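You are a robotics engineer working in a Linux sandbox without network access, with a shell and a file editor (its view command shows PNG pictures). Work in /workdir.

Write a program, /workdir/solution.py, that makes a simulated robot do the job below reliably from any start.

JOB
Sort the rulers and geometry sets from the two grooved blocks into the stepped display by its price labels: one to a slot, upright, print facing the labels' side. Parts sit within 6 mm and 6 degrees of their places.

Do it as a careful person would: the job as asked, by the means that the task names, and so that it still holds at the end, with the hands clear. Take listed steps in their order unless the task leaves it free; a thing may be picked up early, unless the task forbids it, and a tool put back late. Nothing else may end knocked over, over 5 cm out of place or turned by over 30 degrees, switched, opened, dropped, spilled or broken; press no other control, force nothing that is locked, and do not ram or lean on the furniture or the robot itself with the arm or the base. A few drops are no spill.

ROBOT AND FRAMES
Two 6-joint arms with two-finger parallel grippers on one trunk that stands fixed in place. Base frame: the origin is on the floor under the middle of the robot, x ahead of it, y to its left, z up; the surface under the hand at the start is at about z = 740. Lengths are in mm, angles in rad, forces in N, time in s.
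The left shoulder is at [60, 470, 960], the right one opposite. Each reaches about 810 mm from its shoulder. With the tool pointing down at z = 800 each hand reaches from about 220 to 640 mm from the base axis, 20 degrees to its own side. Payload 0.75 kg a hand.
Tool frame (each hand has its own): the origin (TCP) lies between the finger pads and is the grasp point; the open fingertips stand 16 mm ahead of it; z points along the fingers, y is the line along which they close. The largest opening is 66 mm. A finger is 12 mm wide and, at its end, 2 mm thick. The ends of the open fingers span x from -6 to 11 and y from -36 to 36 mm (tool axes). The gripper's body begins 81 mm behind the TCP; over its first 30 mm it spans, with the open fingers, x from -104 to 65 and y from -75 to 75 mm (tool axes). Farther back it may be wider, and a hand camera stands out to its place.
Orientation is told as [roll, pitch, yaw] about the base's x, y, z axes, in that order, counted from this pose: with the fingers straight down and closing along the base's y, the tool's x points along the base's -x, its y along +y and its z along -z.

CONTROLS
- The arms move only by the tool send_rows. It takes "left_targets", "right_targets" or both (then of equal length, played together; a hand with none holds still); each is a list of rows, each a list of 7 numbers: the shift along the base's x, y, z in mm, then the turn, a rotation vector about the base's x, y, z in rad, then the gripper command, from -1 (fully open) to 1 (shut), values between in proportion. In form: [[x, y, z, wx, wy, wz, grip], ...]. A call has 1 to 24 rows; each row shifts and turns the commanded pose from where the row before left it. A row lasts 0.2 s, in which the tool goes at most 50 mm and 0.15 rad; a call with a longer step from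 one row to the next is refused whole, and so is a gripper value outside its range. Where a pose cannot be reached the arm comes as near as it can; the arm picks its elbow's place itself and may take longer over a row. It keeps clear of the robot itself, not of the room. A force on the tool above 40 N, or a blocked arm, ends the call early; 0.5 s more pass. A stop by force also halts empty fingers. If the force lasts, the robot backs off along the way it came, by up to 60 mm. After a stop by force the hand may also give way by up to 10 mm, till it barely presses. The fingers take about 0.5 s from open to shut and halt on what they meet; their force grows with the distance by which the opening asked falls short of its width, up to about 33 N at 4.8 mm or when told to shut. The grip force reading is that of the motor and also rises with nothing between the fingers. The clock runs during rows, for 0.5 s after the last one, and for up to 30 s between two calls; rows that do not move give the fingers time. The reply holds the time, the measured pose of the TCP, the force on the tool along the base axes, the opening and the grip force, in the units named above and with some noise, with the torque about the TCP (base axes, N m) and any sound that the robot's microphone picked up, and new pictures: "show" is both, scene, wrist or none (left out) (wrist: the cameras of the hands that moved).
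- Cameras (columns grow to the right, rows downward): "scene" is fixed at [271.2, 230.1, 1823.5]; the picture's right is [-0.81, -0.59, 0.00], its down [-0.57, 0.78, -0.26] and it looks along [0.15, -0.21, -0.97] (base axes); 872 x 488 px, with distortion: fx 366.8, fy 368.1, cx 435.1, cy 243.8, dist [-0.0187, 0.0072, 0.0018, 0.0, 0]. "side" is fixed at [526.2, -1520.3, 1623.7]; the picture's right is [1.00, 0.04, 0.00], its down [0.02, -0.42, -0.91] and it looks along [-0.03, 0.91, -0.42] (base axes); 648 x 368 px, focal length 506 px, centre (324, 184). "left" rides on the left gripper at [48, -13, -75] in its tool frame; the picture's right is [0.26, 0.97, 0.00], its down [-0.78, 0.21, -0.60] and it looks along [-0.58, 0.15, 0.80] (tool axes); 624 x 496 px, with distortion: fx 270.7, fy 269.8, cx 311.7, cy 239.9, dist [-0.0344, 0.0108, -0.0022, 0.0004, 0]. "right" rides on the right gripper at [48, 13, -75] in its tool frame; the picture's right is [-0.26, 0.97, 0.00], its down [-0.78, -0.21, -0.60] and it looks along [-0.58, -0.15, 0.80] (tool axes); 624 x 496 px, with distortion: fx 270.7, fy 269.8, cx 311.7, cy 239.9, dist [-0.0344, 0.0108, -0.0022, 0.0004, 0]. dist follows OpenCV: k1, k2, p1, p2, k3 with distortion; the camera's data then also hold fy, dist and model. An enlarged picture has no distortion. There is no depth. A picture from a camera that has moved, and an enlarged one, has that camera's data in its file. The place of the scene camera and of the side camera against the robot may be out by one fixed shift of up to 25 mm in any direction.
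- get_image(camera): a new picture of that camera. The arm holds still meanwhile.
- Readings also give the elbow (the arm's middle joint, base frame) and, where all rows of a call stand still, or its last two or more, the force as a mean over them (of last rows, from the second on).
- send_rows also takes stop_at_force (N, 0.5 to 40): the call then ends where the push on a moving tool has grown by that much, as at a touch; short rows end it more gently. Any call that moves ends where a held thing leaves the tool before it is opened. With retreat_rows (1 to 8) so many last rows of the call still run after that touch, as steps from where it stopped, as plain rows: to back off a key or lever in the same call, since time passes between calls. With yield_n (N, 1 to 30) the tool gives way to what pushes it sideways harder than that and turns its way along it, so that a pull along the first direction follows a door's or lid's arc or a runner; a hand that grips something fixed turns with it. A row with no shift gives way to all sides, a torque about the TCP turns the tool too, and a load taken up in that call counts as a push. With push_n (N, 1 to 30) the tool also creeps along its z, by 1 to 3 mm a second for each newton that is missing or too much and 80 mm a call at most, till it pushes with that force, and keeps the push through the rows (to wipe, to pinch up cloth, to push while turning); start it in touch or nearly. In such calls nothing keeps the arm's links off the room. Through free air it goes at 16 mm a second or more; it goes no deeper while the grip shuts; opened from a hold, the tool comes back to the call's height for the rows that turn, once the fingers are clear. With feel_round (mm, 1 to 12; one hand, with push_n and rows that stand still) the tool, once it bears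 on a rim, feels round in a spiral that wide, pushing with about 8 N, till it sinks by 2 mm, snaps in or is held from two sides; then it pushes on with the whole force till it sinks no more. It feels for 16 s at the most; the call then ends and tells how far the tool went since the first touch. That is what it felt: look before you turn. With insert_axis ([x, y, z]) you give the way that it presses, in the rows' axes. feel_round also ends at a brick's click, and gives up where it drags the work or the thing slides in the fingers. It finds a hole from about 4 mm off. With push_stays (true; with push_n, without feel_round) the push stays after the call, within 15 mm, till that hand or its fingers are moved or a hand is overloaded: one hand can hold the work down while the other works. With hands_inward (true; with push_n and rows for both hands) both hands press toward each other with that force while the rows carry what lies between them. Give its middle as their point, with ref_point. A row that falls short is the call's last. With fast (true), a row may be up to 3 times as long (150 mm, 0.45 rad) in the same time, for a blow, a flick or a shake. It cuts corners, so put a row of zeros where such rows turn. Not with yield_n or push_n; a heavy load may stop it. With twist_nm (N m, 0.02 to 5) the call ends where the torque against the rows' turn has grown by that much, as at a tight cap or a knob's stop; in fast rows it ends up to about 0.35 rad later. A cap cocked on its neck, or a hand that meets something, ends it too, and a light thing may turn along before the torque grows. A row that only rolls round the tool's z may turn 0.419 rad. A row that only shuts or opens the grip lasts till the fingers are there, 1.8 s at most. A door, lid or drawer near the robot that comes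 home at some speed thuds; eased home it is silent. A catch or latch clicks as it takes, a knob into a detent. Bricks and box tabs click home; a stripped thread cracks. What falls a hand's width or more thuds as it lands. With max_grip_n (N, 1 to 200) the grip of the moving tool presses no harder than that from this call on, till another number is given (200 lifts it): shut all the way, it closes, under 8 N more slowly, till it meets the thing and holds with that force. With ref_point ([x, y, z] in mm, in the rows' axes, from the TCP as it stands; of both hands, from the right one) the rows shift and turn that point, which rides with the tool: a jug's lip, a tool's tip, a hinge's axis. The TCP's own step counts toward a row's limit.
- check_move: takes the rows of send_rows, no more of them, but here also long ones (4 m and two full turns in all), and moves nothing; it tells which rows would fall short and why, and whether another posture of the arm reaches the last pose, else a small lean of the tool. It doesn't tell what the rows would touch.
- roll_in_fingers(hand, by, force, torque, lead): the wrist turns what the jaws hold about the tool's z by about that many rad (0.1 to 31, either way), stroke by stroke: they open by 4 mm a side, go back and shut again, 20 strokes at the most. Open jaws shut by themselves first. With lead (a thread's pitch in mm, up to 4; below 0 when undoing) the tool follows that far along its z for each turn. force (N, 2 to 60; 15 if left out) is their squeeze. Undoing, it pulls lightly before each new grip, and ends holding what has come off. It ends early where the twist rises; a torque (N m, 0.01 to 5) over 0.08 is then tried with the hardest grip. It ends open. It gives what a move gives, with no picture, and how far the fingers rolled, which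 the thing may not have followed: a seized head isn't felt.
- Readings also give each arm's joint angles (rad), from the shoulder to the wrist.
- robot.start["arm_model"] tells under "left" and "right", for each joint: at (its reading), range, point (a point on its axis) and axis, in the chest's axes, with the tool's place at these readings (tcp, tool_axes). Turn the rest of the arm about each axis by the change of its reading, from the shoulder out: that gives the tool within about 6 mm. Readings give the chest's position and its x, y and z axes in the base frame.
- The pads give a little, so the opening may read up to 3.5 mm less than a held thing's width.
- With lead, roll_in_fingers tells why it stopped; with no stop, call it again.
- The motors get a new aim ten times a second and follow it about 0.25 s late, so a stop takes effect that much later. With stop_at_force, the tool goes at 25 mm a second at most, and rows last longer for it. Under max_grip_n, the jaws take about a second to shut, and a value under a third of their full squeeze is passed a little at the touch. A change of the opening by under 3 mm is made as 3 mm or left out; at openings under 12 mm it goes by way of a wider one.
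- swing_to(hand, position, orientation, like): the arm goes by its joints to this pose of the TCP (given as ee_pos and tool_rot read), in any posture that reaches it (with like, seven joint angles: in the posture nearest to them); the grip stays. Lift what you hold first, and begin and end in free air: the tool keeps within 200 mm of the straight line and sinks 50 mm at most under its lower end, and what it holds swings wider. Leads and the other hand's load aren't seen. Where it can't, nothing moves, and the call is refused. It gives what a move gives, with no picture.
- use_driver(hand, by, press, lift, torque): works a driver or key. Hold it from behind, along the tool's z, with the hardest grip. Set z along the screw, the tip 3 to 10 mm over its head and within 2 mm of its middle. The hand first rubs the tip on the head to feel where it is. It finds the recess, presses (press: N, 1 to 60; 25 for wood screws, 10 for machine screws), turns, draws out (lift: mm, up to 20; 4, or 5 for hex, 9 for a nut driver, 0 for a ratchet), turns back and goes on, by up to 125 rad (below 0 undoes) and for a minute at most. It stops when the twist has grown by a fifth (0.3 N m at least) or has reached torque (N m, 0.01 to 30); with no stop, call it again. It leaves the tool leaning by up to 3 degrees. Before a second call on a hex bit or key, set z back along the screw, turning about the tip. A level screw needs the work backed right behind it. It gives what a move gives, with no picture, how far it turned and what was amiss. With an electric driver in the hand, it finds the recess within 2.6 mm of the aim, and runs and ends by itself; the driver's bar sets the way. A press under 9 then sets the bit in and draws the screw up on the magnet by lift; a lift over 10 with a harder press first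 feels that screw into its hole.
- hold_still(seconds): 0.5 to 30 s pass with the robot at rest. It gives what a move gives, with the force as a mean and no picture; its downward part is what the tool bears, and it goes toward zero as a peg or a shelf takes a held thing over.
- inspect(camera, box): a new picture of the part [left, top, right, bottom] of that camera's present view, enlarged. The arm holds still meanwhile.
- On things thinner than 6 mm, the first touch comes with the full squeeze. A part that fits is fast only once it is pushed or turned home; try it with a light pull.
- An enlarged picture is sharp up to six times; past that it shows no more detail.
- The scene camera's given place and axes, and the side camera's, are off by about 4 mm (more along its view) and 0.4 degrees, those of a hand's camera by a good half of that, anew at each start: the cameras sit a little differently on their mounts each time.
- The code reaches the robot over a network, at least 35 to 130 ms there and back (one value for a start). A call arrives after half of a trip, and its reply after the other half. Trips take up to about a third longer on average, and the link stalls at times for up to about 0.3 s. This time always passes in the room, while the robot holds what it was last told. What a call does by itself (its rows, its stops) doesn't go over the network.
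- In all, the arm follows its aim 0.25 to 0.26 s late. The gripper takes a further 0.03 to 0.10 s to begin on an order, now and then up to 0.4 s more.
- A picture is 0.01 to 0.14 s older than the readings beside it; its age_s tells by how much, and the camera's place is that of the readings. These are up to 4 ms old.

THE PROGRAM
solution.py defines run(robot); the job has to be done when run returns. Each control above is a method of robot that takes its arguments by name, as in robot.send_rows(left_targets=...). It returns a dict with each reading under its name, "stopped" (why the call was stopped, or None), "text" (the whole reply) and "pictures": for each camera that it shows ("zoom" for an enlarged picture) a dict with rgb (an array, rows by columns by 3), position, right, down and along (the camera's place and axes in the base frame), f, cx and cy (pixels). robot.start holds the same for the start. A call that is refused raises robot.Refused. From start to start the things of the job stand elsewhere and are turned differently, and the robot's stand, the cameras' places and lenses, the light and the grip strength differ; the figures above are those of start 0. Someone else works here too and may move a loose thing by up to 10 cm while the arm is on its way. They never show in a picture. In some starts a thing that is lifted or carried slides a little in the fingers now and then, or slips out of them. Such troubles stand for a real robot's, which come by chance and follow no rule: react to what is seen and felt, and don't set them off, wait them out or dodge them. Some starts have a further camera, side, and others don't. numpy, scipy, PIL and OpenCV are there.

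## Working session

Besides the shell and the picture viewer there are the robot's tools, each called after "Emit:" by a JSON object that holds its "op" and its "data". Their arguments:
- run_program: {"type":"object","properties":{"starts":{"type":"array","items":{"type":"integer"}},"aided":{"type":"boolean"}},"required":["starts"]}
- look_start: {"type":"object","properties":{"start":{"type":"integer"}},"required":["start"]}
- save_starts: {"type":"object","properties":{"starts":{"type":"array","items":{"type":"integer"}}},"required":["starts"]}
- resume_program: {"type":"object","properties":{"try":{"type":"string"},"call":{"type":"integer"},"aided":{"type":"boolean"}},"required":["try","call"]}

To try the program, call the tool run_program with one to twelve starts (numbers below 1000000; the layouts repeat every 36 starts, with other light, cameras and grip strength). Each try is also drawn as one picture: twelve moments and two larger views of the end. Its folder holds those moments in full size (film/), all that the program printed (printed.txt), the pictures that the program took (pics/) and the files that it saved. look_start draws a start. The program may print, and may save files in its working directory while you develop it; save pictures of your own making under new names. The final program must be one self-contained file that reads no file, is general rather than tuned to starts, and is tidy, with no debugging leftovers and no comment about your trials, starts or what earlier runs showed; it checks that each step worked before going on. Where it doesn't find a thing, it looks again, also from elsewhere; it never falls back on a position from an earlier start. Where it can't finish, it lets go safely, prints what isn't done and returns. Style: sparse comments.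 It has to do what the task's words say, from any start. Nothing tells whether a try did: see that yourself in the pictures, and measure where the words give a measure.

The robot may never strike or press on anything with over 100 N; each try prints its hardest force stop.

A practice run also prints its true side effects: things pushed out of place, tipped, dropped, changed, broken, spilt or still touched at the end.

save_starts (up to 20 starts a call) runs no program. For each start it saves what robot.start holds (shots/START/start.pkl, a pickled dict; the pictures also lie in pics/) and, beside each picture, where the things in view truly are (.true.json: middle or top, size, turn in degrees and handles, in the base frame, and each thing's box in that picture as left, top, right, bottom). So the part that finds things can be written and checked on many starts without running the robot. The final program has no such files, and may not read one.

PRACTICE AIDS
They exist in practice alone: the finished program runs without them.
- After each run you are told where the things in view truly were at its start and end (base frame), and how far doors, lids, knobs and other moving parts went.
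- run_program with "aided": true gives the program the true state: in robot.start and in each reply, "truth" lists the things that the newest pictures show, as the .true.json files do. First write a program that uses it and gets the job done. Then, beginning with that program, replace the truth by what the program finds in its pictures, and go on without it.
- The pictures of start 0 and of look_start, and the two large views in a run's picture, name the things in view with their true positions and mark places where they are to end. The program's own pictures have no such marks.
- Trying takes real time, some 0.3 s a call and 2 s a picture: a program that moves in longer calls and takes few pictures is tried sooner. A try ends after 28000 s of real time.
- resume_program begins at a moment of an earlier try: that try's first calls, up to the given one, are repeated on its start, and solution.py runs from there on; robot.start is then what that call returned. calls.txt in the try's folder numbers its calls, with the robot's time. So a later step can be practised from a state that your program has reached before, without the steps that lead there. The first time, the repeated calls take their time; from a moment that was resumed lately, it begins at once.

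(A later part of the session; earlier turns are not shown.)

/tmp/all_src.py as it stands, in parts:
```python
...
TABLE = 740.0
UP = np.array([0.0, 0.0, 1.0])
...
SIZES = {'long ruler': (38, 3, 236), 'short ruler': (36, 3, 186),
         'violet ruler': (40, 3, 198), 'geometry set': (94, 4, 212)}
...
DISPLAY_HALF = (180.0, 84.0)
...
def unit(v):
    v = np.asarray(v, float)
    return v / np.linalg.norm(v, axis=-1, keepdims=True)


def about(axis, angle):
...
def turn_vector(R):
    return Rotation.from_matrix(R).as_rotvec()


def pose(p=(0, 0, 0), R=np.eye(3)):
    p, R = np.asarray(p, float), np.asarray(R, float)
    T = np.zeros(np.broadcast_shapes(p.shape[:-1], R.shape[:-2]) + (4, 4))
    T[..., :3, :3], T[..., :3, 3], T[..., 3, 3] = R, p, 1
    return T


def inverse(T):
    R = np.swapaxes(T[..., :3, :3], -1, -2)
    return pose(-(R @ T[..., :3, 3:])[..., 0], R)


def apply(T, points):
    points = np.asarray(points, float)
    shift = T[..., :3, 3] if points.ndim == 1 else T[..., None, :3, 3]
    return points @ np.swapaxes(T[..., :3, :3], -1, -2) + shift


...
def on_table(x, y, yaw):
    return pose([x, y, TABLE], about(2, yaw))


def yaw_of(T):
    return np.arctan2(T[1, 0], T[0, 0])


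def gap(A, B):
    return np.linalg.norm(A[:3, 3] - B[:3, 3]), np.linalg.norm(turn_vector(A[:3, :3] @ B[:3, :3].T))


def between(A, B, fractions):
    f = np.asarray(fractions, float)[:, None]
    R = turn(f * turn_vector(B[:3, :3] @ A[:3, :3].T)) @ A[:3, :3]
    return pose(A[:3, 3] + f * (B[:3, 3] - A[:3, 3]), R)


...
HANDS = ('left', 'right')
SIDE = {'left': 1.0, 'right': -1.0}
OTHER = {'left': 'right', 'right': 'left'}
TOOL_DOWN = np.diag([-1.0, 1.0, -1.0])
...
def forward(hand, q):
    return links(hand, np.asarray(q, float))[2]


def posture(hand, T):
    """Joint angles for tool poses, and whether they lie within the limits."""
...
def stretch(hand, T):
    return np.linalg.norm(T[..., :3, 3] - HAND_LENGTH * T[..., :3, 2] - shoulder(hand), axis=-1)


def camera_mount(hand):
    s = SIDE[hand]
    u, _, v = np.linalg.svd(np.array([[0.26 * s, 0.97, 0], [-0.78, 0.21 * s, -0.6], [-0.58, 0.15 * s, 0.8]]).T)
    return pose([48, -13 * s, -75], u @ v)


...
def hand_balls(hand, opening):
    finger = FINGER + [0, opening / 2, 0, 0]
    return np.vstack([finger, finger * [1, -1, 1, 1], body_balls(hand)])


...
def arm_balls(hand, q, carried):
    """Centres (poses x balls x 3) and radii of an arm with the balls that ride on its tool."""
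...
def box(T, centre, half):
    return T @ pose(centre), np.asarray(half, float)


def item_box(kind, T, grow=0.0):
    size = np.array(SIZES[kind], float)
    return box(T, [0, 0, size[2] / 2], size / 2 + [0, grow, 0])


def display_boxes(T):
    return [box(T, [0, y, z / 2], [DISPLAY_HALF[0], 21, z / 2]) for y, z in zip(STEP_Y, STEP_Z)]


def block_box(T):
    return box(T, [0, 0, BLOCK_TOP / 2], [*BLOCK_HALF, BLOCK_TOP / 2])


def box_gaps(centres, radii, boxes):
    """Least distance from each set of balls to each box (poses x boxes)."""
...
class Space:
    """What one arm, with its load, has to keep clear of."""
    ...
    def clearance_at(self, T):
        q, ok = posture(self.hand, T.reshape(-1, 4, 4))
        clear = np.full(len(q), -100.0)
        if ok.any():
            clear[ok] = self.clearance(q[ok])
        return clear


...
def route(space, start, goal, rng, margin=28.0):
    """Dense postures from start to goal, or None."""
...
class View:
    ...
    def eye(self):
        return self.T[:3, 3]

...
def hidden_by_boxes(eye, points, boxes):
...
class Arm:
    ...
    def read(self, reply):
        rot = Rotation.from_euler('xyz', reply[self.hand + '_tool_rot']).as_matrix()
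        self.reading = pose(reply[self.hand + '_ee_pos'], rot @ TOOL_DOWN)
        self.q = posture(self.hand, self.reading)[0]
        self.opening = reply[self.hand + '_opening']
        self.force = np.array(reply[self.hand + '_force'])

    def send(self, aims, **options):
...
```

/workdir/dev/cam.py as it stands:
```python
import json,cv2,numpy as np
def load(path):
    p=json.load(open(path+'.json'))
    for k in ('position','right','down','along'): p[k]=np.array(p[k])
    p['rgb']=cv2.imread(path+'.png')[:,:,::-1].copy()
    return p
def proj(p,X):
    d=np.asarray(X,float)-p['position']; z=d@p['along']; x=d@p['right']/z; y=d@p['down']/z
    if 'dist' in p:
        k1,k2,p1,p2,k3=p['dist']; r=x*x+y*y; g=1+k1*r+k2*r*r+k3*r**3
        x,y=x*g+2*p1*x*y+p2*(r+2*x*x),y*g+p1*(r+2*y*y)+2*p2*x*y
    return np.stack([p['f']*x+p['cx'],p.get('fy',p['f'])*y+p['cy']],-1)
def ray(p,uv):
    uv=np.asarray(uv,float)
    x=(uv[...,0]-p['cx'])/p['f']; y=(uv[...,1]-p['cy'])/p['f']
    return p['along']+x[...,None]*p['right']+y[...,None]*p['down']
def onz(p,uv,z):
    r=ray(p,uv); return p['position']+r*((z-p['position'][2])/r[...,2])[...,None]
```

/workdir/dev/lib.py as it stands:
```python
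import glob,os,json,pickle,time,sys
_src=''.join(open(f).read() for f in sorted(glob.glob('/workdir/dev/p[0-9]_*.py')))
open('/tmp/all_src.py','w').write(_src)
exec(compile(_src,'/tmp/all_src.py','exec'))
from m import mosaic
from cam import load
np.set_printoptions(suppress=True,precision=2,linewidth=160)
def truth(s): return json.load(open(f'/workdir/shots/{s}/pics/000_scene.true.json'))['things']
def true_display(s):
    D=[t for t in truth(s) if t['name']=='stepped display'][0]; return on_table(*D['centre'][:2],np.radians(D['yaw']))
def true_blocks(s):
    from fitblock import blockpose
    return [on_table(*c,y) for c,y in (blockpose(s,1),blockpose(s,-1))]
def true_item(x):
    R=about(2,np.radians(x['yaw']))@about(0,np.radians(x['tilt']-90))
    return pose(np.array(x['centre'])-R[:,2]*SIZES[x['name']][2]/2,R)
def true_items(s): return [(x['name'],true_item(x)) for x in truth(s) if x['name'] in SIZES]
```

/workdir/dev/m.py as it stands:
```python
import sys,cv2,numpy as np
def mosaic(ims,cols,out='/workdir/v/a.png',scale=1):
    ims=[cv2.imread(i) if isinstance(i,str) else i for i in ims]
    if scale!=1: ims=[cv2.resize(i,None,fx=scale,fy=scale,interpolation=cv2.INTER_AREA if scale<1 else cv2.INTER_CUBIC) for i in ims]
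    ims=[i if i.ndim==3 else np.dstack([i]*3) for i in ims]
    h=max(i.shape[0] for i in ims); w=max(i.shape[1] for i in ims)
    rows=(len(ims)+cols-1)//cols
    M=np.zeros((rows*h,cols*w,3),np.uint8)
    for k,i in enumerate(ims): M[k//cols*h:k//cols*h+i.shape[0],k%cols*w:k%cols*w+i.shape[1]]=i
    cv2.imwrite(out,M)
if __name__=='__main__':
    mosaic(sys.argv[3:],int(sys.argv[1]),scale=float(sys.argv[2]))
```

```bash
cd /workdir; head -c 600 runs/008_start10/printed.txt; echo; grep -v truth runs/008_start10/printed.txt | cut -c1-200 | head -40; python - <<'EOF'
import pickle,numpy as np
np.set_printoptions(suppress=True,precision=1,linewidth=160)
L=pickle.load(open('runs/008_start10/log.pkl','rb'))
for t,ts,qa,q,F,j in L: print(t,ts,((q-qa)*1000).round(1),F)
EOF
```

```text
[ 368.47 -234.87 1084.51]
[ 519.82  -12.42 1126.54]
time_s: 150.4
left_ee_pos: [123.3, 247.2, 1086.3]
left_tool_rot: [-0.007, -0.003, -0.899]
left_force: [-0.6, -0.9, -0.3]
left_mean force: [0.16, -0.35, 0.08]
left_wrist_torque: [0.01, -0.01, 0.01]
left_opening: 66.0
left_gripper_force: 0.0
left_joint angles: [1.29, -0.421, 0.0, 1.899, 0.005, 1.658, 0.389]
left_elbow: [41.1, 534.9, 1258.0]
right_ee_pos: [531.4, -21.4, 1133.6]
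right_tool_rot: [1.232, -0.061, -0.118]
right_force: [-1.1, 0.1, 0.3]
right_mean force: [-1.75, -0.65, -0.34]
right_wrist_torque: [0.01, 0.01, 0.0]
right_opening: 66.0
ri
[ 368.47 -234.87 1084.51]
[ 519.82  -12.42 1126.54]
time_s: 150.4
left_ee_pos: [123.3, 247.2, 1086.3]
left_tool_rot: [-0.007, -0.003, -0.899]
left_force: [-0.6, -0.9, -0.3]
left_mean force: [0.16, -0.35, 0.08]
left_wrist_torque: [0.01, -0.01, 0.01]
left_opening: 66.0
left_gripper_force: 0.0
left_joint angles: [1.29, -0.421, 0.0, 1.899, 0.005, 1.658, 0.389]
left_elbow: [41.1, 534.9, 1258.0]
right_ee_pos: [531.4, -21.4, 1133.6]
right_tool_rot: [1.232, -0.061, -0.118]
right_force: [-1.1, 0.1, 0.3]
right_mean force: [-1.75, -0.65, -0.34]
right_wrist_torque: [0.01, 0.01, 0.0]
right_opening: 66.0
right_gripper_force: 0.0
right_joint angles: [0.532, 0.597, 0.0, 0.89, 1.096, 0.981, 0.284]
right_elbow: [247.9, -360.0, 1175.0]
chest position: [-0.2, -0.2, 960.0]
chest axes: [[1.0, 0.0, 0.0], [0.0, 1.0, 0.0], [0.0, 0.0, 1.0]]
right hand would fall short: row 2, 3 (row 2: the arm is stretched; short by 246.0 mm and 0.0 rad; no clear posture reaches the last pose from here)
go 7.8 [ -5.8  18.2 -11.7  10.4  14.1  -0.5] [13.8  9.2  7.5]
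hold 10.3 [-7.8 17.3 -9.9 10.5 12.9 -5.7] [11.9  8.1  5.8]
hold 12.8 [-7.8 16.2 -8.9 10.3 12.8 -3.7] [9.9 8.3 4.6]
hold 15.4 [-9.1 14.9 -7.5 12.2 11.8 -5.1] [9.5 6.7 3.2]
step 16.1 [-11.4   8.4  -8.1   7.4   5.5  -8.2] [11.7  5.7  6.4]
step 16.9 [ -9.6   3.5 -13.    7.4   7.   -3.1] [7.8 4.4 5. ]
step 17.6 [-6.1 -3.5 -5.9  7.6  2.  -6.2] [6.7 4.3 4.1]
step 18.3 [-10.3 -10.1 -10.3   9.5   3.1  -5.1] [2.6 0.5 3. ]
step 19.1 [-11.5 -16.2  -4.6   9.2  -0.5  -3.6] [2.4 1.  5. ]
step 19.8 [-10.2 -20.9  -1.8   8.7  -1.2 -10.5] [0.6 0.  5. ]
step 20.6 [-11.8 -21.6   2.9   9.5  -4.1  -8.5] [-1.1 -2.3  1.9]
step 21.4 [-13.3 -23.1   3.7   9.5  -4.1  -7.2] [ 0.8 -0.2  5.5]
step 22.1 [ -7.3 -15.9   9.   14.    4.5  -0. ] [-9.1 -5.8 -5.7]
step 22.9 [ -7.  -10.3   8.3  14.6   9.6  -4. ] [-6.  -4.5 -3.2]
step 23.6 [-7.9 -5.1  9.2 17.  12.1 -5.4] [-6.8 -5.1 -5.9]
step 24.3 [-5.9  1.5  4.7 16.6 13.2 -6.1] [-6.3 -3.1 -6.6]
step 25.1 [-7.3  7.2  5.3 14.3 14.6 -7.5] [-4.  -1.8 -6.4]
step 25.8 [-9.6 14.2  0.5 18.  15.9 -9.5] [-1.3  0.1 -5.7]
step 26.5 [-8.6 16.7  6.1 17.1  9.2 -5.4] [ 3.7  3.4 -2.8]
step 27.3 [-6.9 21.4  1.  17.  13.8 -6.3] [ 0.8  0.9 -6.8]
step 28.0 [-6.  24.6 -1.2 16.4 16.1 -6.2] [ 1.1  2.4 -6.3]
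step 28.7 [-3.5 22.1 -0.6  9.8 14.5 -1.3] [ 1.7  1.4 -6.2]
step 29.5 [-9.  25.6 -2.9 18.6 15.  -8.2] [ 1.5  2.4 -5.6]
step 30.2 [-4.5 22.   2.8 16.5 10.1 -7.7] [ 1.4  1.6 -5.1]
step 31.1 [-6.9 25.1 -1.9 18.7 13.1 -4.3] [ 3.1  3.3 -3.1]
step 31.8 [ -9.1  26.3  -2.7  23.3  13.4 -10.2] [ 0.9  1.1 -5.6]
step 32.5 [ -7.2  25.8  -3.5  20.6  11.2 -10.3] [ 4.8  4.1 -2.5]
step 33.4 [ -4.4  30.5 -11.1  15.1  14.9  -6.8] [ 7.7  5.8 -0.1]
step 34.1 [-11.4  21.9 -16.4  12.4   7.3 -15.4] [6.1 4.5 1.4]
step 34.8 [-14.1  15.2 -15.   12.7   3.6 -14.3] [11.4  6.2  6.3]
step 35.6 [-11.3   9.9 -13.7   8.3   4.9 -10.7] [9.9 4.6 6.5]
step 36.3 [-13.9   1.9 -14.8  11.3   9.2  -9.6] [-0.2 -1.4 -1.2]
step 37.0 [-15.2  -3.9 -15.6  14.8   6.  -13.1] [4.7 1.6 5.5]
step 37.8 [-14.3  -9.9 -16.7  11.1  10.3 -10.1] [-1.1 -1.9  1.7]
step 38.5 [-13.3 -13.  -12.5   9.4   5.4  -8.1] [0.6 0.5 4.8]
step 39.4 [-13.8 -13.8  -8.9   9.6   2.6 -12.3] [-1.  -2.2  3.4]
fine 40.2 [-11.3  -9.1  -9.2  10.5  12.7  -7.4] [-0.7 -0.3  4. ]
fine 40.9 [-9.7 -7.2 -7.9 12.  13.9 -5.9] [-2.4 -2.   0.7]
fine 41.6 [-7.9 -5.8 -6.1 13.4 13.  -4.5] [0.5 0.8 1.7]
fine 42.4 [-6.4 -4.3 -4.6 14.9 14.5 -3. ] [-6.1 -2.4 -5. ]
fine 43.1 [-6.4 -2.4 -3.2 14.4 13.7 -3.3] [-3.5 -1.5 -2. ]
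fine 43.9 [-8.7 -1.7 -1.4 14.6 12.7 -6. ] [-4.8 -2.2 -4.1]
fine 44.6 [-9.4 -0.4 -1.8 17.7 14.6 -6.7] [-8.  -5.3 -8.5]
fine 45.3 [-8.1  1.4 -1.3 17.5 15.6 -5.6] [-5.7 -2.8 -6.2]
fine 46.1 [-8.4  3.9 -2.1 19.6 12.7 -6.6] [-3.9 -1.4 -3.5]
fine 46.8 [-10.    5.   -2.1  14.5  13.7  -8.5] [-4.8 -3.5 -7.8]
hold 48.3 [-10.5   4.7  -3.4  13.6  13.4  -9.2] [-0.3 -0.2 -2.1]
hold 50.9 [-9.9  4.2 -4.6 12.6 13.4 -8.7] [-0.3  0.4 -2.1]
hold 56.4 [-10.9   4.5  -7.7  13.7  14.2  -7.6] [ 0.4  0.2 -0.5]
hold 77.0 [-12.6   2.2  -7.7  16.2  12.2  -9.8] [ 0.9  0.5 -0.1]
go 80.7 [  0.2 -11.9  26.1   3.8  -4.3   3.7] [-19.5 -11.8  -6.3]
hold 83.2 [ -0.  -11.1  25.5   9.   -7.5   1.3] [-17.4  -9.4  -3.8]
hold 85.8 [-0.6 -9.  21.1  7.8 -6.   3.4] [-13.2  -8.   -2.3]
hold 88.3 [-0.6 -9.2 21.8  8.7 -8.1  1.1] [-12.7  -6.8  -1.9]
step 89.0 [ -4.2  -7.6  13.3  11.2 -14.6  -7. ] [-7.9 -6.2 -0.5]
step 89.8 [ -3.7 -12.5  14.5   5.9 -18.9  -4.1] [1.5 1.4 4.6]
step 90.5 [ -3.5 -10.7  17.3   9.  -16.7  -7.4] [3.5 2.1 6. ]
step 91.2 [-4.8 -6.5  9.6  4.  -9.6 -1.4] [-7.3 -4.1  0.3]
step 92.0 [ -2.4  -9.6  11.    7.9 -16.2  -4.2] [3.5 0.4 5.5]
step 92.9 [ -0.4 -14.9  22.1   8.7 -22.4  -9.4] [ 0.  -0.2  4.4]
step 93.7 [ -2.3 -14.8  17.5   4.8 -20.5  -4.6] [-0.2  0.3  3.7]
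step 94.4 [ -4.5 -12.9  12.    2.8 -17.2  -5.7] [1.8 1.1 5.2]
step 95.1 [ 1.4 -6.6 19.6 12.5 -9.9 -7.4] [-9.4 -6.4  0.6]
step 95.9 [  1.3  -0.2  26.   19.5 -14.1 -12.9] [6.4 3.7 3.4]
step 96.8 [ -0.8   7.2  28.6  17.5  -9.  -10.5] [-0.9 -1.3 -1.3]
step 97.6 [-0.9 12.2 28.5 15.1 -5.1 -7.3] [-8.  -5.2 -5. ]
step 98.4 [  1.1  17.1  32.5  19.6 -12.9  -9.7] [-2.7 -2.  -5.3]
step 99.1 [ 0.6 22.4 23.4 15.9 -8.4 -5.8] [-3.4 -2.3 -5.7]
step 99.8 [ 2.1 29.3 18.7 12.1 -9.7 -2.8] [ 8.9  5.2 -1.8]
step 100.6 [ 0.8 33.1 23.6 16.5 -8.4 -9.4] [10.3  5.9 -1.8]
step 101.3 [ 0.7 36.5 19.9 15.8 -6.   0.9] [ 3.3  1.9 -6.1]
step 102.1 [ 0.5 41.  15.8 15.3 -0.8  1. ] [ 2.2  0.3 -7.1]
step 102.9 [  2.   31.9  23.   17.6 -10.1  -6.3] [11.7  7.6 -1.8]
step 103.6 [-0.8 37.  14.7 11.9 -4.3  0.9] [ 0.3  1.4 -7.8]
step 104.4 [ 1.  31.7 18.  12.  -8.2 -1.7] [19.5 12.   2.9]
step 105.1 [-2.3 37.7  7.9  9.1  0.5  4.6] [-2.4  0.5 -7.2]
step 105.8 [-1.1 43.1  0.5  8.1  6.4  7.8] [ 3.9  1.7 -4.4]
step 106.7 [ 1.1 44.   5.   9.6 -3.7 -1.9] [15.2  8.2  1. ]
step 107.4 [ -2.   34.9  10.9   9.4 -14.1  -2.8] [19.7  9.7  3.3]
step 108.2 [ -3.2  28.4   8.6   9.6 -12.4  -8.4] [20.6 11.7  5.7]
step 108.9 [ -2.3  22.5   4.3   5.7 -15.6  -0.2] [16.4  9.1  4.5]
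step 109.6 [ -3.6  15.    8.1   2.  -10.5   3.9] [ 2.7  1.7 -0.8]
step 110.3 [ -6.5   9.4  11.5  14.9 -11.6  -9.5] [11.7  7.1  5.6]
step 111.1 [ -5.2   3.4  21.7  15.6 -16.3 -11.6] [12.6  6.8  5. ]
step 111.8 [-7.1 -1.8 14.7 11.9 -9.2 -8.5] [-7.7 -5.  -2.9]
step 112.6 [ -4.4  -7.6   9.8   9.1 -12.4  -1.6] [-2.3 -2.2  1.8]
fine 113.3 [-2.4 -6.3 11.4  8.4 -9.8  4.2] [-10.8  -5.4  -2.3]
fine 114.0 [-0.4 -3.9 12.4  7.6 -8.7  5.9] [-20.6 -11.   -6.8]
fine 114.9 [  0.7  -2.5  20.8  17.2  -9.8 -14.3] [-1.2 -1.2  1.2]
fine 115.7 [-0.  -0.8 22.1 18.8 -8.  -6.6] [-16.1  -8.7  -6. ]
fine 116.5 [ 1.5  1.4 19.7 11.1 -7.5 -0.4] [-6.3 -3.2 -3.1]
fine 117.2 [  2.3   1.8  22.7  13.1 -12.1  -4.9] [2.3 1.3 2. ]
fine 117.9 [ 3.   3.8 23.3 14.7 -9.7 -3.5] [-1.  -0.5  0.1]
fine 118.7 [  2.    3.9  26.7  15.  -11.9  -4.6] [2.  1.5 1.2]
fine 119.4 [  1.    6.7  22.9  13.6 -10.   -1.2] [-7.1 -3.3 -3.4]
fine 120.2 [ 0.   8.3 11.9 11.4 -6.4  2.9] [-14.3  -7.1  -6.6]
hold 121.8 [-0.4  8.2 11.4 11.  -6.5  1.6] [-6.9 -2.8 -2.2]
hold 124.3 [-0.7  8.6  9.   8.7 -5.3  3.2] [-4.9 -2.4 -1.9]
hold 129.9 [-2.2  9.1  8.7 11.8 -4.6  0.9] [-2.9 -1.5 -1.1]
hold 150.4 [-3.   9.   9.  11.5 -5.5 -0.9] [-1.1  0.1  0.3]
```

```bash
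cd /workdir; head -5 runs/008_start10/calls.txt | cut -c1-300; python - <<'EOF'
import sys; sys.path.insert(0,'dev')
from lib import *
np.set_printoptions(suppress=True,precision=1,linewidth=160)
L=pickle.load(open('runs/008_start10/log.pkl','rb'))
for k,(t,ts,qa,q,F,j) in enumerate(L):
    A,B=forward('right',qa),forward('right',q)
    if k<50 and (k%2==0 or t=='hold') or k>=95: print(t,ts,(B[:3,3]-A[:3,3]).round(1),(turn_vector(B[:3,:3]@A[:3,:3].T)*1000).round(0),((np.array(j)[[0,1,3,4,5,6]]-q)*1000).round(1))
EOF
ls -la --time-style=full-iso runs/008_start10 | head
```

```text
1 1.4 s send_rows
2 2.1 s send_rows
3 4.4 s send_rows
4 7.8 s send_rows
5 10.3 s hold_still
go 7.8 [ 1.4  0.8 -3.4] [-3. 23. -3.] [-1.2  2.8 -3.3  1.6  2.9 -2.5]
hold 10.3 [ 1.7  0.1 -3.6] [-3. 22. -0.] [-0.2  1.7 -3.1  1.5  2.1 -0.3]
hold 12.8 [ 1.5 -0.1 -3.5] [-3. 22. -2.] [-0.2  0.8 -2.1  1.7  0.2 -2.3]
hold 15.4 [ 1.4 -0.3 -3.4] [-1. 22. -2.] [ 1.1  2.1 -1.5 -0.2  1.2 -0.9]
step 16.1 [ 3.  -1.5 -0.6] [ 2.  8. -2.] [-1.6  2.6 -3.9 -0.4  1.5 -0.8]
step 17.6 [ 0.8 -0.4  3.3] [10. -3.  1.] [ 1.1  1.5 -2.1 -1.6  2.  -0.8]
step 19.1 [ 1.1 -2.3  7.8] [ 20. -12.  -8.] [-0.5  2.2 -3.4  0.8  2.5 -1.4]
step 20.6 [ 0.3 -3.   7.5] [ 22. -14.  -4.] [-0.2  2.6 -1.9  0.5  1.1 -1.5]
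step 22.1 [-3.2 -2.4  3.6] [13.  6. -7.] [ 0.3  1.9 -1.  -1.  -0.5 -3. ]
step 23.6 [-3.9 -2.3 -0.6] [ 5. 22. -1.] [-1.1  3.1 -3.2 -0.   0.9 -0.6]
step 25.1 [-2.5 -1.6 -4.3] [-4. 29.  2.] [ 0.3  2.8 -3.3  0.7  1.4  0.5]
step 26.5 [-0.7 -0.4 -8.2] [-4. 35. -1.] [-0.4  1.3 -4.1  0.9  1.8 -1.6]
step 28.0 [-0.4  0.9 -9.3] [-9. 41.  3.] [ 0.   2.4 -3.8 -0.4  2.9 -0.8]
step 29.5 [ 0.8  0.7 -9.3] [-6. 40.  2.] [ 1.   1.4 -2.1  0.4 -0.  -0.8]
step 31.1 [ 0.6  1.6 -9.5] [-4. 40.  1.] [ 0.9  1.9 -2.1  0.3  0.9 -1.7]
step 32.5 [ 1.3  2.3 -9.3] [-2. 37.  7.] [-0.8  2.2 -2.5  0.4  0.8 -2.7]
step 34.1 [ 4.9  0.6 -3.2] [ 1. 14.  6.] [-0.6  1.1 -1.6 -0.4  0.7  0.4]
step 35.6 [ 3.8 -0.9  0.7] [5. 3. 1.] [ 0.3  1.1 -0.3  0.7  0.1 -0.3]
step 37.0 [ 2.5 -2.   6.8] [18. -6. -0.] [ 0.2  2.9 -2.4 -0.8  3.  -0.9]
step 38.5 [ 1.4 -3.   9.2] [ 18. -13.  -4.] [ 0.3  2.  -3.5  1.6  1.6 -0.9]
fine 40.2 [-0.3 -2.9  6.4] [11. -0. -2.] [-1.2  1.6 -2.3  1.   1.8 -1.1]
fine 41.6 [-1.6 -1.5  4.1] [10.  7. -1.] [-1.6  1.3 -2.4  1.1  1.5 -1. ]
fine 43.1 [-2.2 -1.   1.8] [ 7. 14. -1.] [-0.1  0.9 -2.3 -0.9 -0.2 -0.2]
fine 44.6 [-2.  -1.5  0.6] [ 7. 19.  0.] [ 0.9  1.9 -2.7 -1.2 -0.1  0.2]
fine 46.1 [-1.6 -0.3 -0.9] [ 8. 22.  1.] [-0.1  0.6 -0.4 -0.1 -0.2 -1.9]
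hold 48.3 [-0.3 -1.9 -0.9] [ 2. 18.  1.] [-0.5  1.3 -1.6  0.4  0.6 -0.8]
hold 50.9 [-0.2 -1.8 -0.3] [ 2. 16.  1.] [-1.1  1.8 -2.4  1.4  0.6 -1.3]
hold 56.4 [ 0.2 -1.7  0.6] [ 5. 15. -1.] [-0.1  0.5 -0.3  0.3 -0.2 -2.4]
hold 77.0 [ 0.4 -1.8  1.6] [ 9. 13. -0.] [-0.4  0.8 -2.3 -0.2 -0.2 -0.2]
fine 120.2 [ 1.5  1.2 -8.1] [ 2. 24. -6.] [-1.   1.7 -1.9 -0.4  0.4  0.1]
hold 121.8 [ 1.7  1.  -7.9] [ 2. 22. -6.] [-0.6  1.8 -2.4 -0.   0.5 -0.6]
hold 124.3 [ 1.9  0.8 -7.6] [ 1. 21. -6.] [-0.3  1.4 -0.   2.3  1.3 -2.2]
hold 129.9 [ 2.4  0.3 -7.4] [ 3. 20. -6.] [-0.8  0.9 -1.7 -0.8  0.6  0.1]
hold 150.4 [ 2.9 -0.1 -7.4] [ 2. 19. -7.] [ 0.   3.  -4.  -0.5  1.5 -0.1]
total 1208
drwxr-xr-x  4 agent agent    4096 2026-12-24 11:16:38.103224169 +0000 .
drwxr-xr-x 11 agent agent    4096 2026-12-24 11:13:52.503231606 +0000 ..
-rw-r--r--  1 agent agent    2142 1970-01-01 00:00:00.000000000 +0000 calls.txt
drwxr-xr-x  2 agent agent    4096 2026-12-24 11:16:38.095224169 +0000 film
-rw-r--r--  1 agent agent 1171706 1970-01-01 00:00:00.000000000 +0000 film.png
-rw-r--r--  1 agent agent   29297 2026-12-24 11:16:22.072855053 +0000 log.pkl
drwxr-xr-x  2 agent agent    4096 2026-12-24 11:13:53.040490491 +0000 pics
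-rw-r--r--  1 agent agent    3372 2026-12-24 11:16:23.359886924 +0000 printed.txt
-rw-r--r--  1 agent agent    1433 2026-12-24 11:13:52.505679392 +0000 solution.py
```

```bash
cd /workdir; python - <<'EOF'
import sys; sys.path.insert(0,'dev')
from lib import *
np.set_printoptions(suppress=True,precision=1,linewidth=160)
L=pickle.load(open('runs/008_start10/log.pkl','rb'))
for k,(t,ts,qa,q,F,j) in enumerate(L):
    A,B=forward('right',qa),forward('right',q)
    j=np.array(j)[[0,1,3,4,5,6]]
    if 50<=k<66 or k>=84: print(t,ts,(B[:3,3]-A[:3,3]).round(1),(turn_vector(B[:3,:3]@A[:3,:3].T)*1000).round(0),((j-qa)*1000).round(0),F)
s=pickle.load(open('shots/10/start.pkl','rb')); print(s['arm_model']['right']); print(s['right_joint angles'],s['right_ee_pos'])
EOF
```

```text
go 80.7 [-2.2 -1.4 -2.4] [-3. 16. -5.] [  0. -10.  23.   5.  -3.   2.] [-19.5 -11.8  -6.3]
hold 83.2 [-1.6 -1.1 -1.7] [ 2. 16. -7.] [ 0. -8. 20.  8. -5.  2.] [-17.4  -9.4  -3.8]
hold 85.8 [-1.1 -1.1 -1.5] [ 2. 16. -7.] [ 0. -7. 18.  8. -5.  2.] [-13.2  -8.   -2.3]
hold 88.3 [-0.8 -1.1 -1.4] [ 3. 13. -8.] [ 0. -7. 16.  8. -5.  2.] [-12.7  -6.8  -1.9]
step 89.0 [ 2.6 -2.2  1.9] [ 10.  -1. -14.] [ -4.  -6.  12.  11. -15.  -8.] [-7.9 -6.2 -0.5]
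step 89.8 [ 2.8 -2.7  3.8] [  9.  -6. -19.] [ -3. -10.  13.   7. -17.  -7.] [1.5 1.4 4.6]
step 90.5 [ 2.2 -2.3  1.9] [  8.  -2. -16.] [ -4.  -9.  14.   8. -14.  -6.] [3.5 2.1 6. ]
step 91.2 [ 2.6 -2.6  1.3] [  4.   0. -13.] [ -5.  -6.  10.   5. -10.  -3.] [-7.3 -4.1  0.3]
step 92.0 [ 2.2 -1.5  3.5] [ 10.  -4. -15.] [ -2.  -9.   9.   8. -16.  -4.] [3.5 0.4 5.5]
step 92.9 [ 1.2 -1.3  2.8] [  8.  -6. -18.] [ -1. -13.  20.   9. -22.  -8.] [ 0.  -0.2  4.4]
step 93.7 [ 2.2 -2.2  3.8] [  7.  -7. -19.] [ -2. -12.  14.   3. -19.  -3.] [-0.2  0.3  3.7]
step 94.4 [ 3.3 -2.8  4.4] [  7. -10. -18.] [ -5. -11.   8.   2. -15.  -6.] [1.8 1.1 5.2]
step 95.1 [-1.2  0.2 -1.4] [ 5.  7. -5.] [ 1. -3. 16. 13. -9. -9.] [-9.4 -6.4  0.6]
step 95.9 [-0.3  0.9 -6.7] [ 5. 15. -7.] [  2.   3.  22.  19. -13. -11.] [6.4 3.7 3.4]
step 96.8 [  0.5   0.2 -13. ] [-3. 27. -5.] [ -1.   9.  28.  18.  -9. -12.] [-0.9 -1.3 -1.3]
step 97.6 [  0.5   0.4 -16.6] [-8. 34. -3.] [ -2.  15.  27.  17.  -5. -10.] [-8.  -5.2 -5. ]
step 111.8 [ 3.5 -3.1 -2.6] [  5.   6. -12.] [ -6.  -1.  14.  14. -10. -11.] [-7.7 -5.  -2.9]
step 112.6 [ 2.5 -2.4  2.9] [ 10.   1. -14.] [ -4.  -7.   8.   8. -12.  -2.] [-2.3 -2.2  1.8]
fine 113.3 [ 1.2 -1.4  1.1] [  8.   9. -12.] [-3. -3.  9.  8. -8.  4.] [-10.8  -5.4  -2.3]
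fine 114.0 [ 0.4 -0.3 -1. ] [  5.  14. -10.] [-1. -2. 11.  8. -7.  3.] [-20.6 -11.   -6.8]
fine 114.9 [-0.5  0.6 -3.9] [ 7.  8. -2.] [  0.  -1.  20.  19. -10. -15.] [-1.2 -1.2  1.2]
fine 115.7 [-0.4  0.5 -5.4] [ 7. 19. -4.] [ 1.  1. 19. 20. -8. -8.] [-16.1  -8.7  -6. ]
fine 116.5 [-0.3  1.  -6.9] [ 1. 21. -4.] [ 2.  3. 18. 12. -6. -1.] [-6.3 -3.2 -3.1]
fine 117.2 [ 0.   1.5 -7.9] [ 2. 19. -6.] [  2.   4.  20.  12. -10.  -5.] [2.3 1.3 2. ]
fine 117.9 [-0.6  2.1 -9.3] [ 1. 24. -3.] [ 3.  5. 21. 14. -9. -4.] [-1.  -0.5  0.1]
fine 118.7 [  0.2   1.6 -10.6] [ 0. 25. -6.] [ 1.  7. 21. 15. -9. -5.] [2.  1.5 1.2]
fine 119.4 [  0.9   1.4 -11.1] [-1. 28. -6.] [ 1.  8. 20. 14. -8. -1.] [-7.1 -3.3 -3.4]
fine 120.2 [ 1.5  1.2 -8.1] [ 2. 24. -6.] [-1. 10. 10. 11. -6.  3.] [-14.3  -7.1  -6.6]
hold 121.8 [ 1.7  1.  -7.9] [ 2. 22. -6.] [-1. 10.  9. 11. -6.  1.] [-6.9 -2.8 -2.2]
hold 124.3 [ 1.9  0.8 -7.6] [ 1. 21. -6.] [-1. 10.  9. 11. -4.  1.] [-4.9 -2.4 -1.9]
hold 129.9 [ 2.4  0.3 -7.4] [ 3. 20. -6.] [-3. 10.  7. 11. -4.  1.] [-2.9 -1.5 -1.1]
hold 150.4 [ 2.9 -0.1 -7.4] [ 2. 19. -7.] [-3. 12.  5. 11. -4. -1.] [-1.1  0.1  0.3]
{'at': [1.05872, 0.32865, 0.0, 1.05732, 0.00087, 1.76767, 1.05749], 'range': [[-3.05433, 3.05433], [-1.81514, 1.22173], [0.0, 0.0], [0.03491, 3.10669], [-3.05433, 3.05433], [-1.8326, 2.19911], [-3.05433, 3.05433]], 'point': [[60.0, -470.0, -48.1], [60.0, -470.0, 0.0], [60.0, -470.0, 0.0], [135.1, -336.5, 264.7], [231.4, -165.1, 301.5], [279.6, -79.4, 319.9], [278.9, -80.5, 215.1]], 'axis': [[0.0, 0.0, 1.0], [-0.8717, 0.49, 0.0], [0.0, 0.0, 0.0], [-0.8717, 0.49, 0.0], [0.4817, 0.8568, 0.1838], [-0.8718, 0.4899, 0.0008], [-0.0066, -0.0101, -0.9999]], 'slides': [False, False, False, False, False, False, False], 'tcp': [278.3, -81.5, 120.2], 'tool_axes': [[-1.0, -0.0004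, 0.0058], [-0.0005, 0.9999, -0.0101], [-0.0058, -0.0101, -0.9999]]}
[1.059, 0.328, 0.0, 1.058, 0.0, 1.768, 1.058] [278.3, -81.4, 1080.2]
```

```bash
cd /workdir; python - <<'EOF'
import sys; sys.path.insert(0,'dev')
from lib import *
for s in range(26):
    names={}
    for f in glob.glob(f'shots/{s}/pics/*.true.json'):
        for t in json.load(open(f))['things']: names[t['name']]=t
    D=true_display(s); o=[k for k in names if k not in SIZES and k not in('stepped display','grooved block')]
    c=apply(D,[[a*180,b*84,0] for a in(-1,1) for b in (-1,1)])
    t=names.get('shelf plan')
    print(s,D[:2,3],round(np.degrees(yaw_of(D))),'maxx',c[:,0].max().round(),o,t and (t['centre'],t['yaw']), t and box_gaps(c[None],np.zeros(4),[box(on_table(*t['centre'][:2],np.radians(t['yaw'])),[0,0,100],[210,85,140])]).round())
EOF
```

```text
0 [573.  28.] -88 maxx 663.0 [] None None
1 [564.  52.] 91 maxx 651.0 [] None None
2 [557.  18.] 68 maxx 702.0 [] None None
3 [574. 115.] 59 maxx 739.0 ['side panel'] None None
4 [455. -30.] 166 maxx 650.0 [] None None
5 [505.  70.] -91 maxx 592.0 [] None None
6 [502.  71.] 24 maxx 701.0 [] None None
7 [440.  56.] -98 maxx 548.0 ['header board'] None None
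8 [539.  59.] -98 maxx 647.0 ['side panel'] None None
9 [551.  65.] -90 maxx 635.0 ['header board'] None None
10 [493.  64.] -97 maxx 598.0 [] None None
11 [529.  67.] -104 maxx 654.0 ['header board'] None None
12 [457. 104.] -171 maxx 648.0 [] None None
13 [457.  52.] 8 maxx 647.0 [] None None
14 [563.  65.] -101 maxx 680.0 ['side panel'] None None
15 [441.  10.] -129 maxx 620.0 [] None None
16 [493.   3.] -162 maxx 690.0 [] None None
17 [460.  33.] 173 maxx 649.0 [] None None
18 [404.  27.] 95 maxx 503.0 ['header board'] None None
19 [474.  71.] -96 maxx 576.0 ['header board'] None None
20 [485.  67.] -87 maxx 578.0 ['header board'] None None
21 [503.  68.] 77 maxx 625.0 ['header board'] None None
22 [457. 159.] -179 maxx 638.0 [] None None
23 [453.  22.] -99 maxx 564.0 [] None None
24 [484.  27.] -90 maxx 568.0 ['header board'] None None
25 [493.  27.] -87 maxx 586.0 [] None None
```

```bash
cd /workdir; python - <<'EOF'
import sys; sys.path.insert(0,'dev')
from lib import *
for s in (3,7,8,9,18,20,21):
    for f in glob.glob(f'shots/{s}/pics/*.true.json'):
        for t in json.load(open(f))['things']:
            if t['name'] in('side panel','header board'): print(s,f[-20:],t)
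EOF
python dev/m.py 3 0.75 shots/{3,7,12,18,20,22}/pics/000_scene.png; grep -h "shelf plan" -o runs/*/printed.txt | wc -l
```

```text
3 s/000_side.true.json {'name': 'side panel', 'centre': [472.0, -830.0, 809.0], 'size': [5.0, 106.0, 117.0], 'yaw': 8.0, 'tilt': 0, 'foot_top_z': [751.0, 868.0]}
3 /000_scene.true.json {'name': 'side panel', 'centre': [472.0, -830.0, 809.0], 'size': [5.0, 106.0, 117.0], 'yaw': 8.0, 'tilt': 0, 'foot_top_z': [751.0, 868.0]}
3 /000_right.true.json {'name': 'side panel', 'centre': [472.0, -830.0, 809.0], 'size': [5.0, 106.0, 117.0], 'yaw': 8.0, 'tilt': 0, 'foot_top_z': [751.0, 868.0], 'box': [166, 207, 235, 239]}
3 s/000_left.true.json {'name': 'side panel', 'centre': [472.0, -830.0, 809.0], 'size': [5.0, 106.0, 117.0], 'yaw': 8.0, 'tilt': 0, 'foot_top_z': [751.0, 868.0]}
7 s/000_side.true.json {'name': 'header board', 'centre': [490.0, -857.0, 871.0], 'size': [150.0, 3.0, 240.0], 'yaw': -82.0, 'tilt': 3, 'foot_top_z': [751.0, 991.0], 'box': [638, 328, 648, 368]}
7 /000_scene.true.json {'name': 'header board', 'centre': [490.0, -857.0, 871.0], 'size': [150.0, 3.0, 240.0], 'yaw': -82.0, 'tilt': 3, 'foot_top_z': [751.0, 991.0]}
7 /000_right.true.json {'name': 'header board', 'centre': [490.0, -857.0, 871.0], 'size': [150.0, 3.0, 240.0], 'yaw': -82.0, 'tilt': 3, 'foot_top_z': [751.0, 991.0], 'box': [117, 218, 274, 430]}
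7 s/000_left.true.json {'name': 'header board', 'centre': [490.0, -857.0, 871.0], 'size': [150.0, 3.0, 240.0], 'yaw': -82.0, 'tilt': 3, 'foot_top_z': [751.0, 991.0]}
8 s/000_side.true.json {'name': 'side panel', 'centre': [422.0, -880.0, 809.0], 'size': [5.0, 106.0, 117.0], 'yaw': 8.0, 'tilt': 0, 'foot_top_z': [751.0, 868.0]}
8 /000_scene.true.json {'name': 'side panel', 'centre': [422.0, -880.0, 809.0], 'size': [5.0, 106.0, 117.0], 'yaw': 8.0, 'tilt': 0, 'foot_top_z': [751.0, 868.0]}
8 /000_right.true.json {'name': 'side panel', 'centre': [422.0, -880.0, 809.0], 'size': [5.0, 106.0, 117.0], 'yaw': 8.0, 'tilt': 0, 'foot_top_z': [751.0, 868.0], 'box': [103, 193, 199, 253]}
8 s/000_left.true.json {'name': 'side panel', 'centre': [422.0, -880.0, 809.0], 'size': [5.0, 106.0, 117.0], 'yaw': 8.0, 'tilt': 0, 'foot_top_z': [751.0, 868.0]}
9 s/000_side.true.json {'name': 'header board', 'centre': [490.0, -857.0, 871.0], 'size': [150.0, 3.0, 240.0], 'yaw': -82.0, 'tilt': 3, 'foot_top_z': [751.0, 991.0]}
9 /000_scene.true.json {'name': 'header board', 'centre': [490.0, -857.0, 871.0], 'size': [150.0, 3.0, 240.0], 'yaw': -82.0, 'tilt': 3, 'foot_top_z': [751.0, 991.0], 'box': [688, -3, 772, 79]}
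9 /000_right.true.json {'name': 'header board', 'centre': [490.0, -857.0, 871.0], 'size': [150.0, 3.0, 240.0], 'yaw': -82.0, 'tilt': 3, 'foot_top_z': [751.0, 991.0], 'box': [75, 216, 257, 407]}
9 s/000_left.true.json {'name': 'header board', 'centre': [490.0, -857.0, 871.0], 'size': [150.0, 3.0, 240.0], 'yaw': -82.0, 'tilt': 3, 'foot_top_z': [751.0, 991.0]}
18 s/000_side.true.json {'name': 'header board', 'centre': [440.0, -907.0, 871.0], 'size': [150.0, 3.0, 240.0], 'yaw': -82.0, 'tilt': 3, 'foot_top_z': [751.0, 991.0]}
18 /000_scene.true.json {'name': 'header board', 'centre': [440.0, -907.0, 871.0], 'size': [150.0, 3.0, 240.0], 'yaw': -82.0, 'tilt': 3, 'foot_top_z': [751.0, 991.0]}
18 /000_right.true.json {'name': 'header board', 'centre': [440.0, -907.0, 871.0], 'size': [150.0, 3.0, 240.0], 'yaw': -82.0, 'tilt': 3, 'foot_top_z': [751.0, 991.0], 'box': [65, 187, 237, 355]}
18 s/000_left.true.json {'name': 'header board', 'centre': [440.0, -907.0, 871.0], 'size': [150.0, 3.0, 240.0], 'yaw': -82.0, 'tilt': 3, 'foot_top_z': [751.0, 991.0]}
20 s/000_side.true.json {'name': 'header board', 'centre': [440.0, -857.0, 871.0], 'size': [150.0, 3.0, 240.0], 'yaw': -82.0, 'tilt': 3, 'foot_top_z': [751.0, 991.0], 'box': [435, 272, 480, 343]}
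20 /000_scene.true.json {'name': 'header board', 'centre': [440.0, -857.0, 871.0], 'size': [150.0, 3.0, 240.0], 'yaw': -82.0, 'tilt': 3, 'foot_top_z': [751.0, 991.0]}
20 /000_right.true.json {'name': 'header board', 'centre': [440.0, -857.0, 871.0], 'size': [150.0, 3.0, 240.0], 'yaw': -82.0, 'tilt': 3, 'foot_top_z': [751.0, 991.0], 'box': [42, 183, 251, 382]}
20 s/000_left.true.json {'name': 'header board', 'centre': [440.0, -857.0, 871.0], 'size': [150.0, 3.0, 240.0], 'yaw': -82.0, 'tilt': 3, 'foot_top_z': [751.0, 991.0]}
21 s/000_side.true.json {'name': 'header board', 'centre': [490.0, -856.0, 871.0], 'size': [150.0, 3.0, 240.0], 'yaw': -82.0, 'tilt': 3, 'foot_top_z': [751.0, 991.0], 'box': [619, 323, 648, 368]}
21 /000_scene.true.json {'name': 'header board', 'centre': [490.0, -856.0, 871.0], 'size': [150.0, 3.0, 240.0], 'yaw': -82.0, 'tilt': 3, 'foot_top_z': [751.0, 991.0]}
21 /000_right.true.json {'name': 'header board', 'centre': [490.0, -856.0, 871.0], 'size': [150.0, 3.0, 240.0], 'yaw': -82.0, 'tilt': 3, 'foot_top_z': [751.0, 991.0], 'box': [57, 199, 245, 379]}
21 s/000_left.true.json {'name': 'header board', 'centre': [490.0, -856.0, 871.0], 'size': [150.0, 3.0, 240.0], 'yaw': -82.0, 'tilt': 3, 'foot_top_z': [751.0, 991.0]}
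1
```

View /workdir/v/a.png

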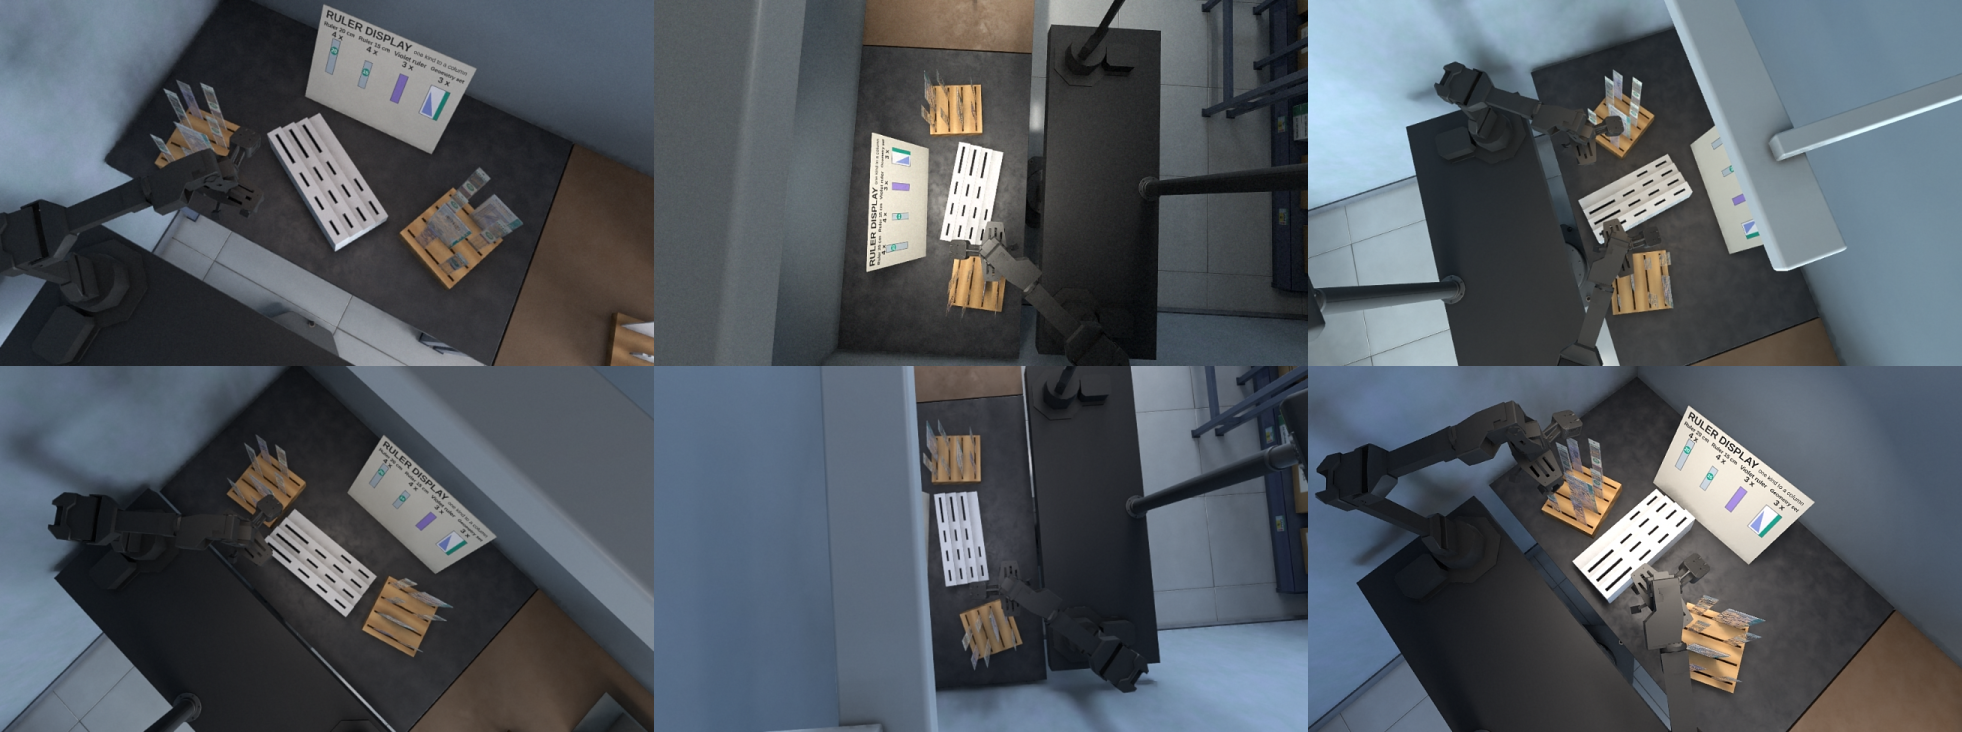

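```bash
cd /workdir; cat > dev/rec.py <<'EOF'
# dev only: logs every call and reply (without pictures)
import pickle,time
class Rec:
    def __init__(s,robot):
        s._r=robot; s.start=robot.start; s.Refused=robot.Refused; s._f=open('calls.pkl','wb'); s.n=0; s.note=''
        s._put('start',{},robot.start,0)
    def _put(s,name,kw,r,dt):
        d={k:v for k,v in r.items() if k not in('pictures','text')}
        pickle.dump((s.n,name,kw,d,dt,s.note),s._f); s._f.flush()
    def __getattr__(s,name):
        f=getattr(s._r,name)
        def g(**kw):
            t=time.time(); r=f(**kw); s.n+=1; s._put(name,kw,r,time.time()-t); return r
        return g
def calls(folder):
    f=open(folder+'/calls.pkl','rb'); out=[]
    while True:
        try: out.append(pickle.load(f))
        except Exception: return out
EOF
cat > dev/p4_world.py <<'EOF'
# ---------------------------------------------------------------- the room


def room_boxes(display, blocks):
    """The table, the robot's stand, and bounds that keep the hands near the things."""
    here = np.eye(4)
    far = apply(display, [[a * DISPLAY_HALF[0], b * DISPLAY_HALF[1], 0] for a in (-1, 1) for b in (-1, 1)])[:, 0].max()
    left = max([600.0] + [T[1, 3] + 235 for T in blocks])
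    behind = pose([max(far + 15, 620), 0, TABLE], about(1, 0.28))
    return [box(here, [720, 0, TABLE - 200], [500, 1500, 200]), box(here, [-10, 0, 640], [195, 620, 200]),
            box(here, [-200, 0, 1300], [45, 45, 600]), box(here, [0, left + 200, 1200], [1500, 200, 600]),
            box(here, [600, -1000, 800], [500, 280, 200]), box(here, [500, 0, 1700], [900, 1500, 200]),
            box(here, [1100, 0, 1200], [200, 1500, 600]), box(behind, [100, display[1, 3], 150], [100, 330, 150])]


def looking(hand, eyes, target, rolls, lift=0.34):
    """Tool poses whose camera shows the target from these places, above the fingers."""
    sight = unit(target - eyes)
    across = unit(np.cross(sight, UP + 1e-6))
    R = np.stack([across, np.cross(sight, across), sight], -1) @ about(2, rolls) @ about(0, -np.asarray(lift))
    return pose(eyes, R) @ inverse(camera_mount(hand))
EOF
cat > solution.py <<'EOF'
import sys; sys.path.insert(0,'/workdir/dev')
from lib import *
from rec import Rec
def line(a,T):
    d,r=gap(a.aim,T); n=int(max(d/35,r/.1))+1
    return a.send(between(a.aim,T,np.arange(1,n+1)/n))
def follow(a,path):
    T=forward(a.hand,path); keep=[]; last=a.aim
    for k in range(1,len(T)):
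        d,r=gap(last,T[min(k+1,len(T)-1)])
        if d>42 or r>.13 or k==len(T)-1: keep.append(T[k]); last=T[k]
    return a.send(keep)
def run(robot):
    robot=Rec(robot); rng=np.random.default_rng(1)
    A={h:Arm(robot,h) for h in HANDS}; log=[]
    s=[k for k in range(26) if np.allclose(pickle.load(open(f'/workdir/shots/{k}/start.pkl','rb'))['left_ee_pos'],robot.start['left_ee_pos'],atol=.5)][0]
    D=true_display(s); B=true_blocks(s)
    boxes=room_boxes(D,B)+display_boxes(D)+[block_box(b) for b in B]+[item_box(k,T,4) for k,T in true_items(s)]
    def space(h):
        o=A[OTHER[h]]; c,r=arm_balls(o.hand,o.q,hand_balls(o.hand,66))
        return Space(h,hand_balls(h,66),boxes,(c[0],r))
    def go(h,q):
        a=A[h]; p=route(space(h),posture(h,a.aim)[0],q,rng,35)
        if p is None: return False
        follow(a,p); return True
    park={h:posture(h,pose([120,230*SIDE[h],1100],about(2,-.9*SIDE[h])@TOOL_DOWN))[0] for h in HANDS}
    for h in HANDS: assert go(h,park[h])
    target=apply(D,[0,0,70])
    def snap(h,tag):
        r=robot.get_image(camera=h); A[h].read(r); log.append((robot.n,h,tag,posture(h,A[h].aim)[0])); pickle.dump((s,log),open('log.pkl','wb'))
    for h in HANDS:
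        a=A[h]
        for k in range(12):
            n=300; d=unit(rng.normal(size=(n,3))); d[:,2]=np.abs(d[:,2])+.45; eyes=target+unit(d)*rng.uniform(220,400,(n,1))
            T=looking(h,eyes,target,rng.uniform(-np.pi,np.pi,n),rng.uniform(.25,.5,n))
            c=space(h).clearance_at(T); q=posture(h,T)[0]
            ok=np.flatnonzero((c>45)&(stretch(h,T)<590)&~hidden_by_boxes(target+[0,0,40],eyes,boxes[8:])&(np.abs(q[:,[3,5]]).max(1)<2.7)&(q[:,4]>.35)&(q[:,4]<2))
            if not len(ok): continue
            q=q[ok[0]]
            if not go(h,q): continue
            snap(h,'view')
            if k%3==0:
                for sg in (1,-1):
                    dq=sg*np.array([.03,.055,.04,.05,.05,.05])
                    a.send(forward(h,np.array([q+dq,q+dq,q+dq*.5,q+dq*.2,q]))); snap(h,f'back{sg}')
            if k%3==1:
                for i in range(2): a.send([a.aim])
                for i in range(8):
                    q=q+rng.normal(size=6)*[.004,.015,.008,.008,.008,.008]; a.send([forward(h,q)])
        go(h,park[h])
EOF
```

```text
(no output)
```

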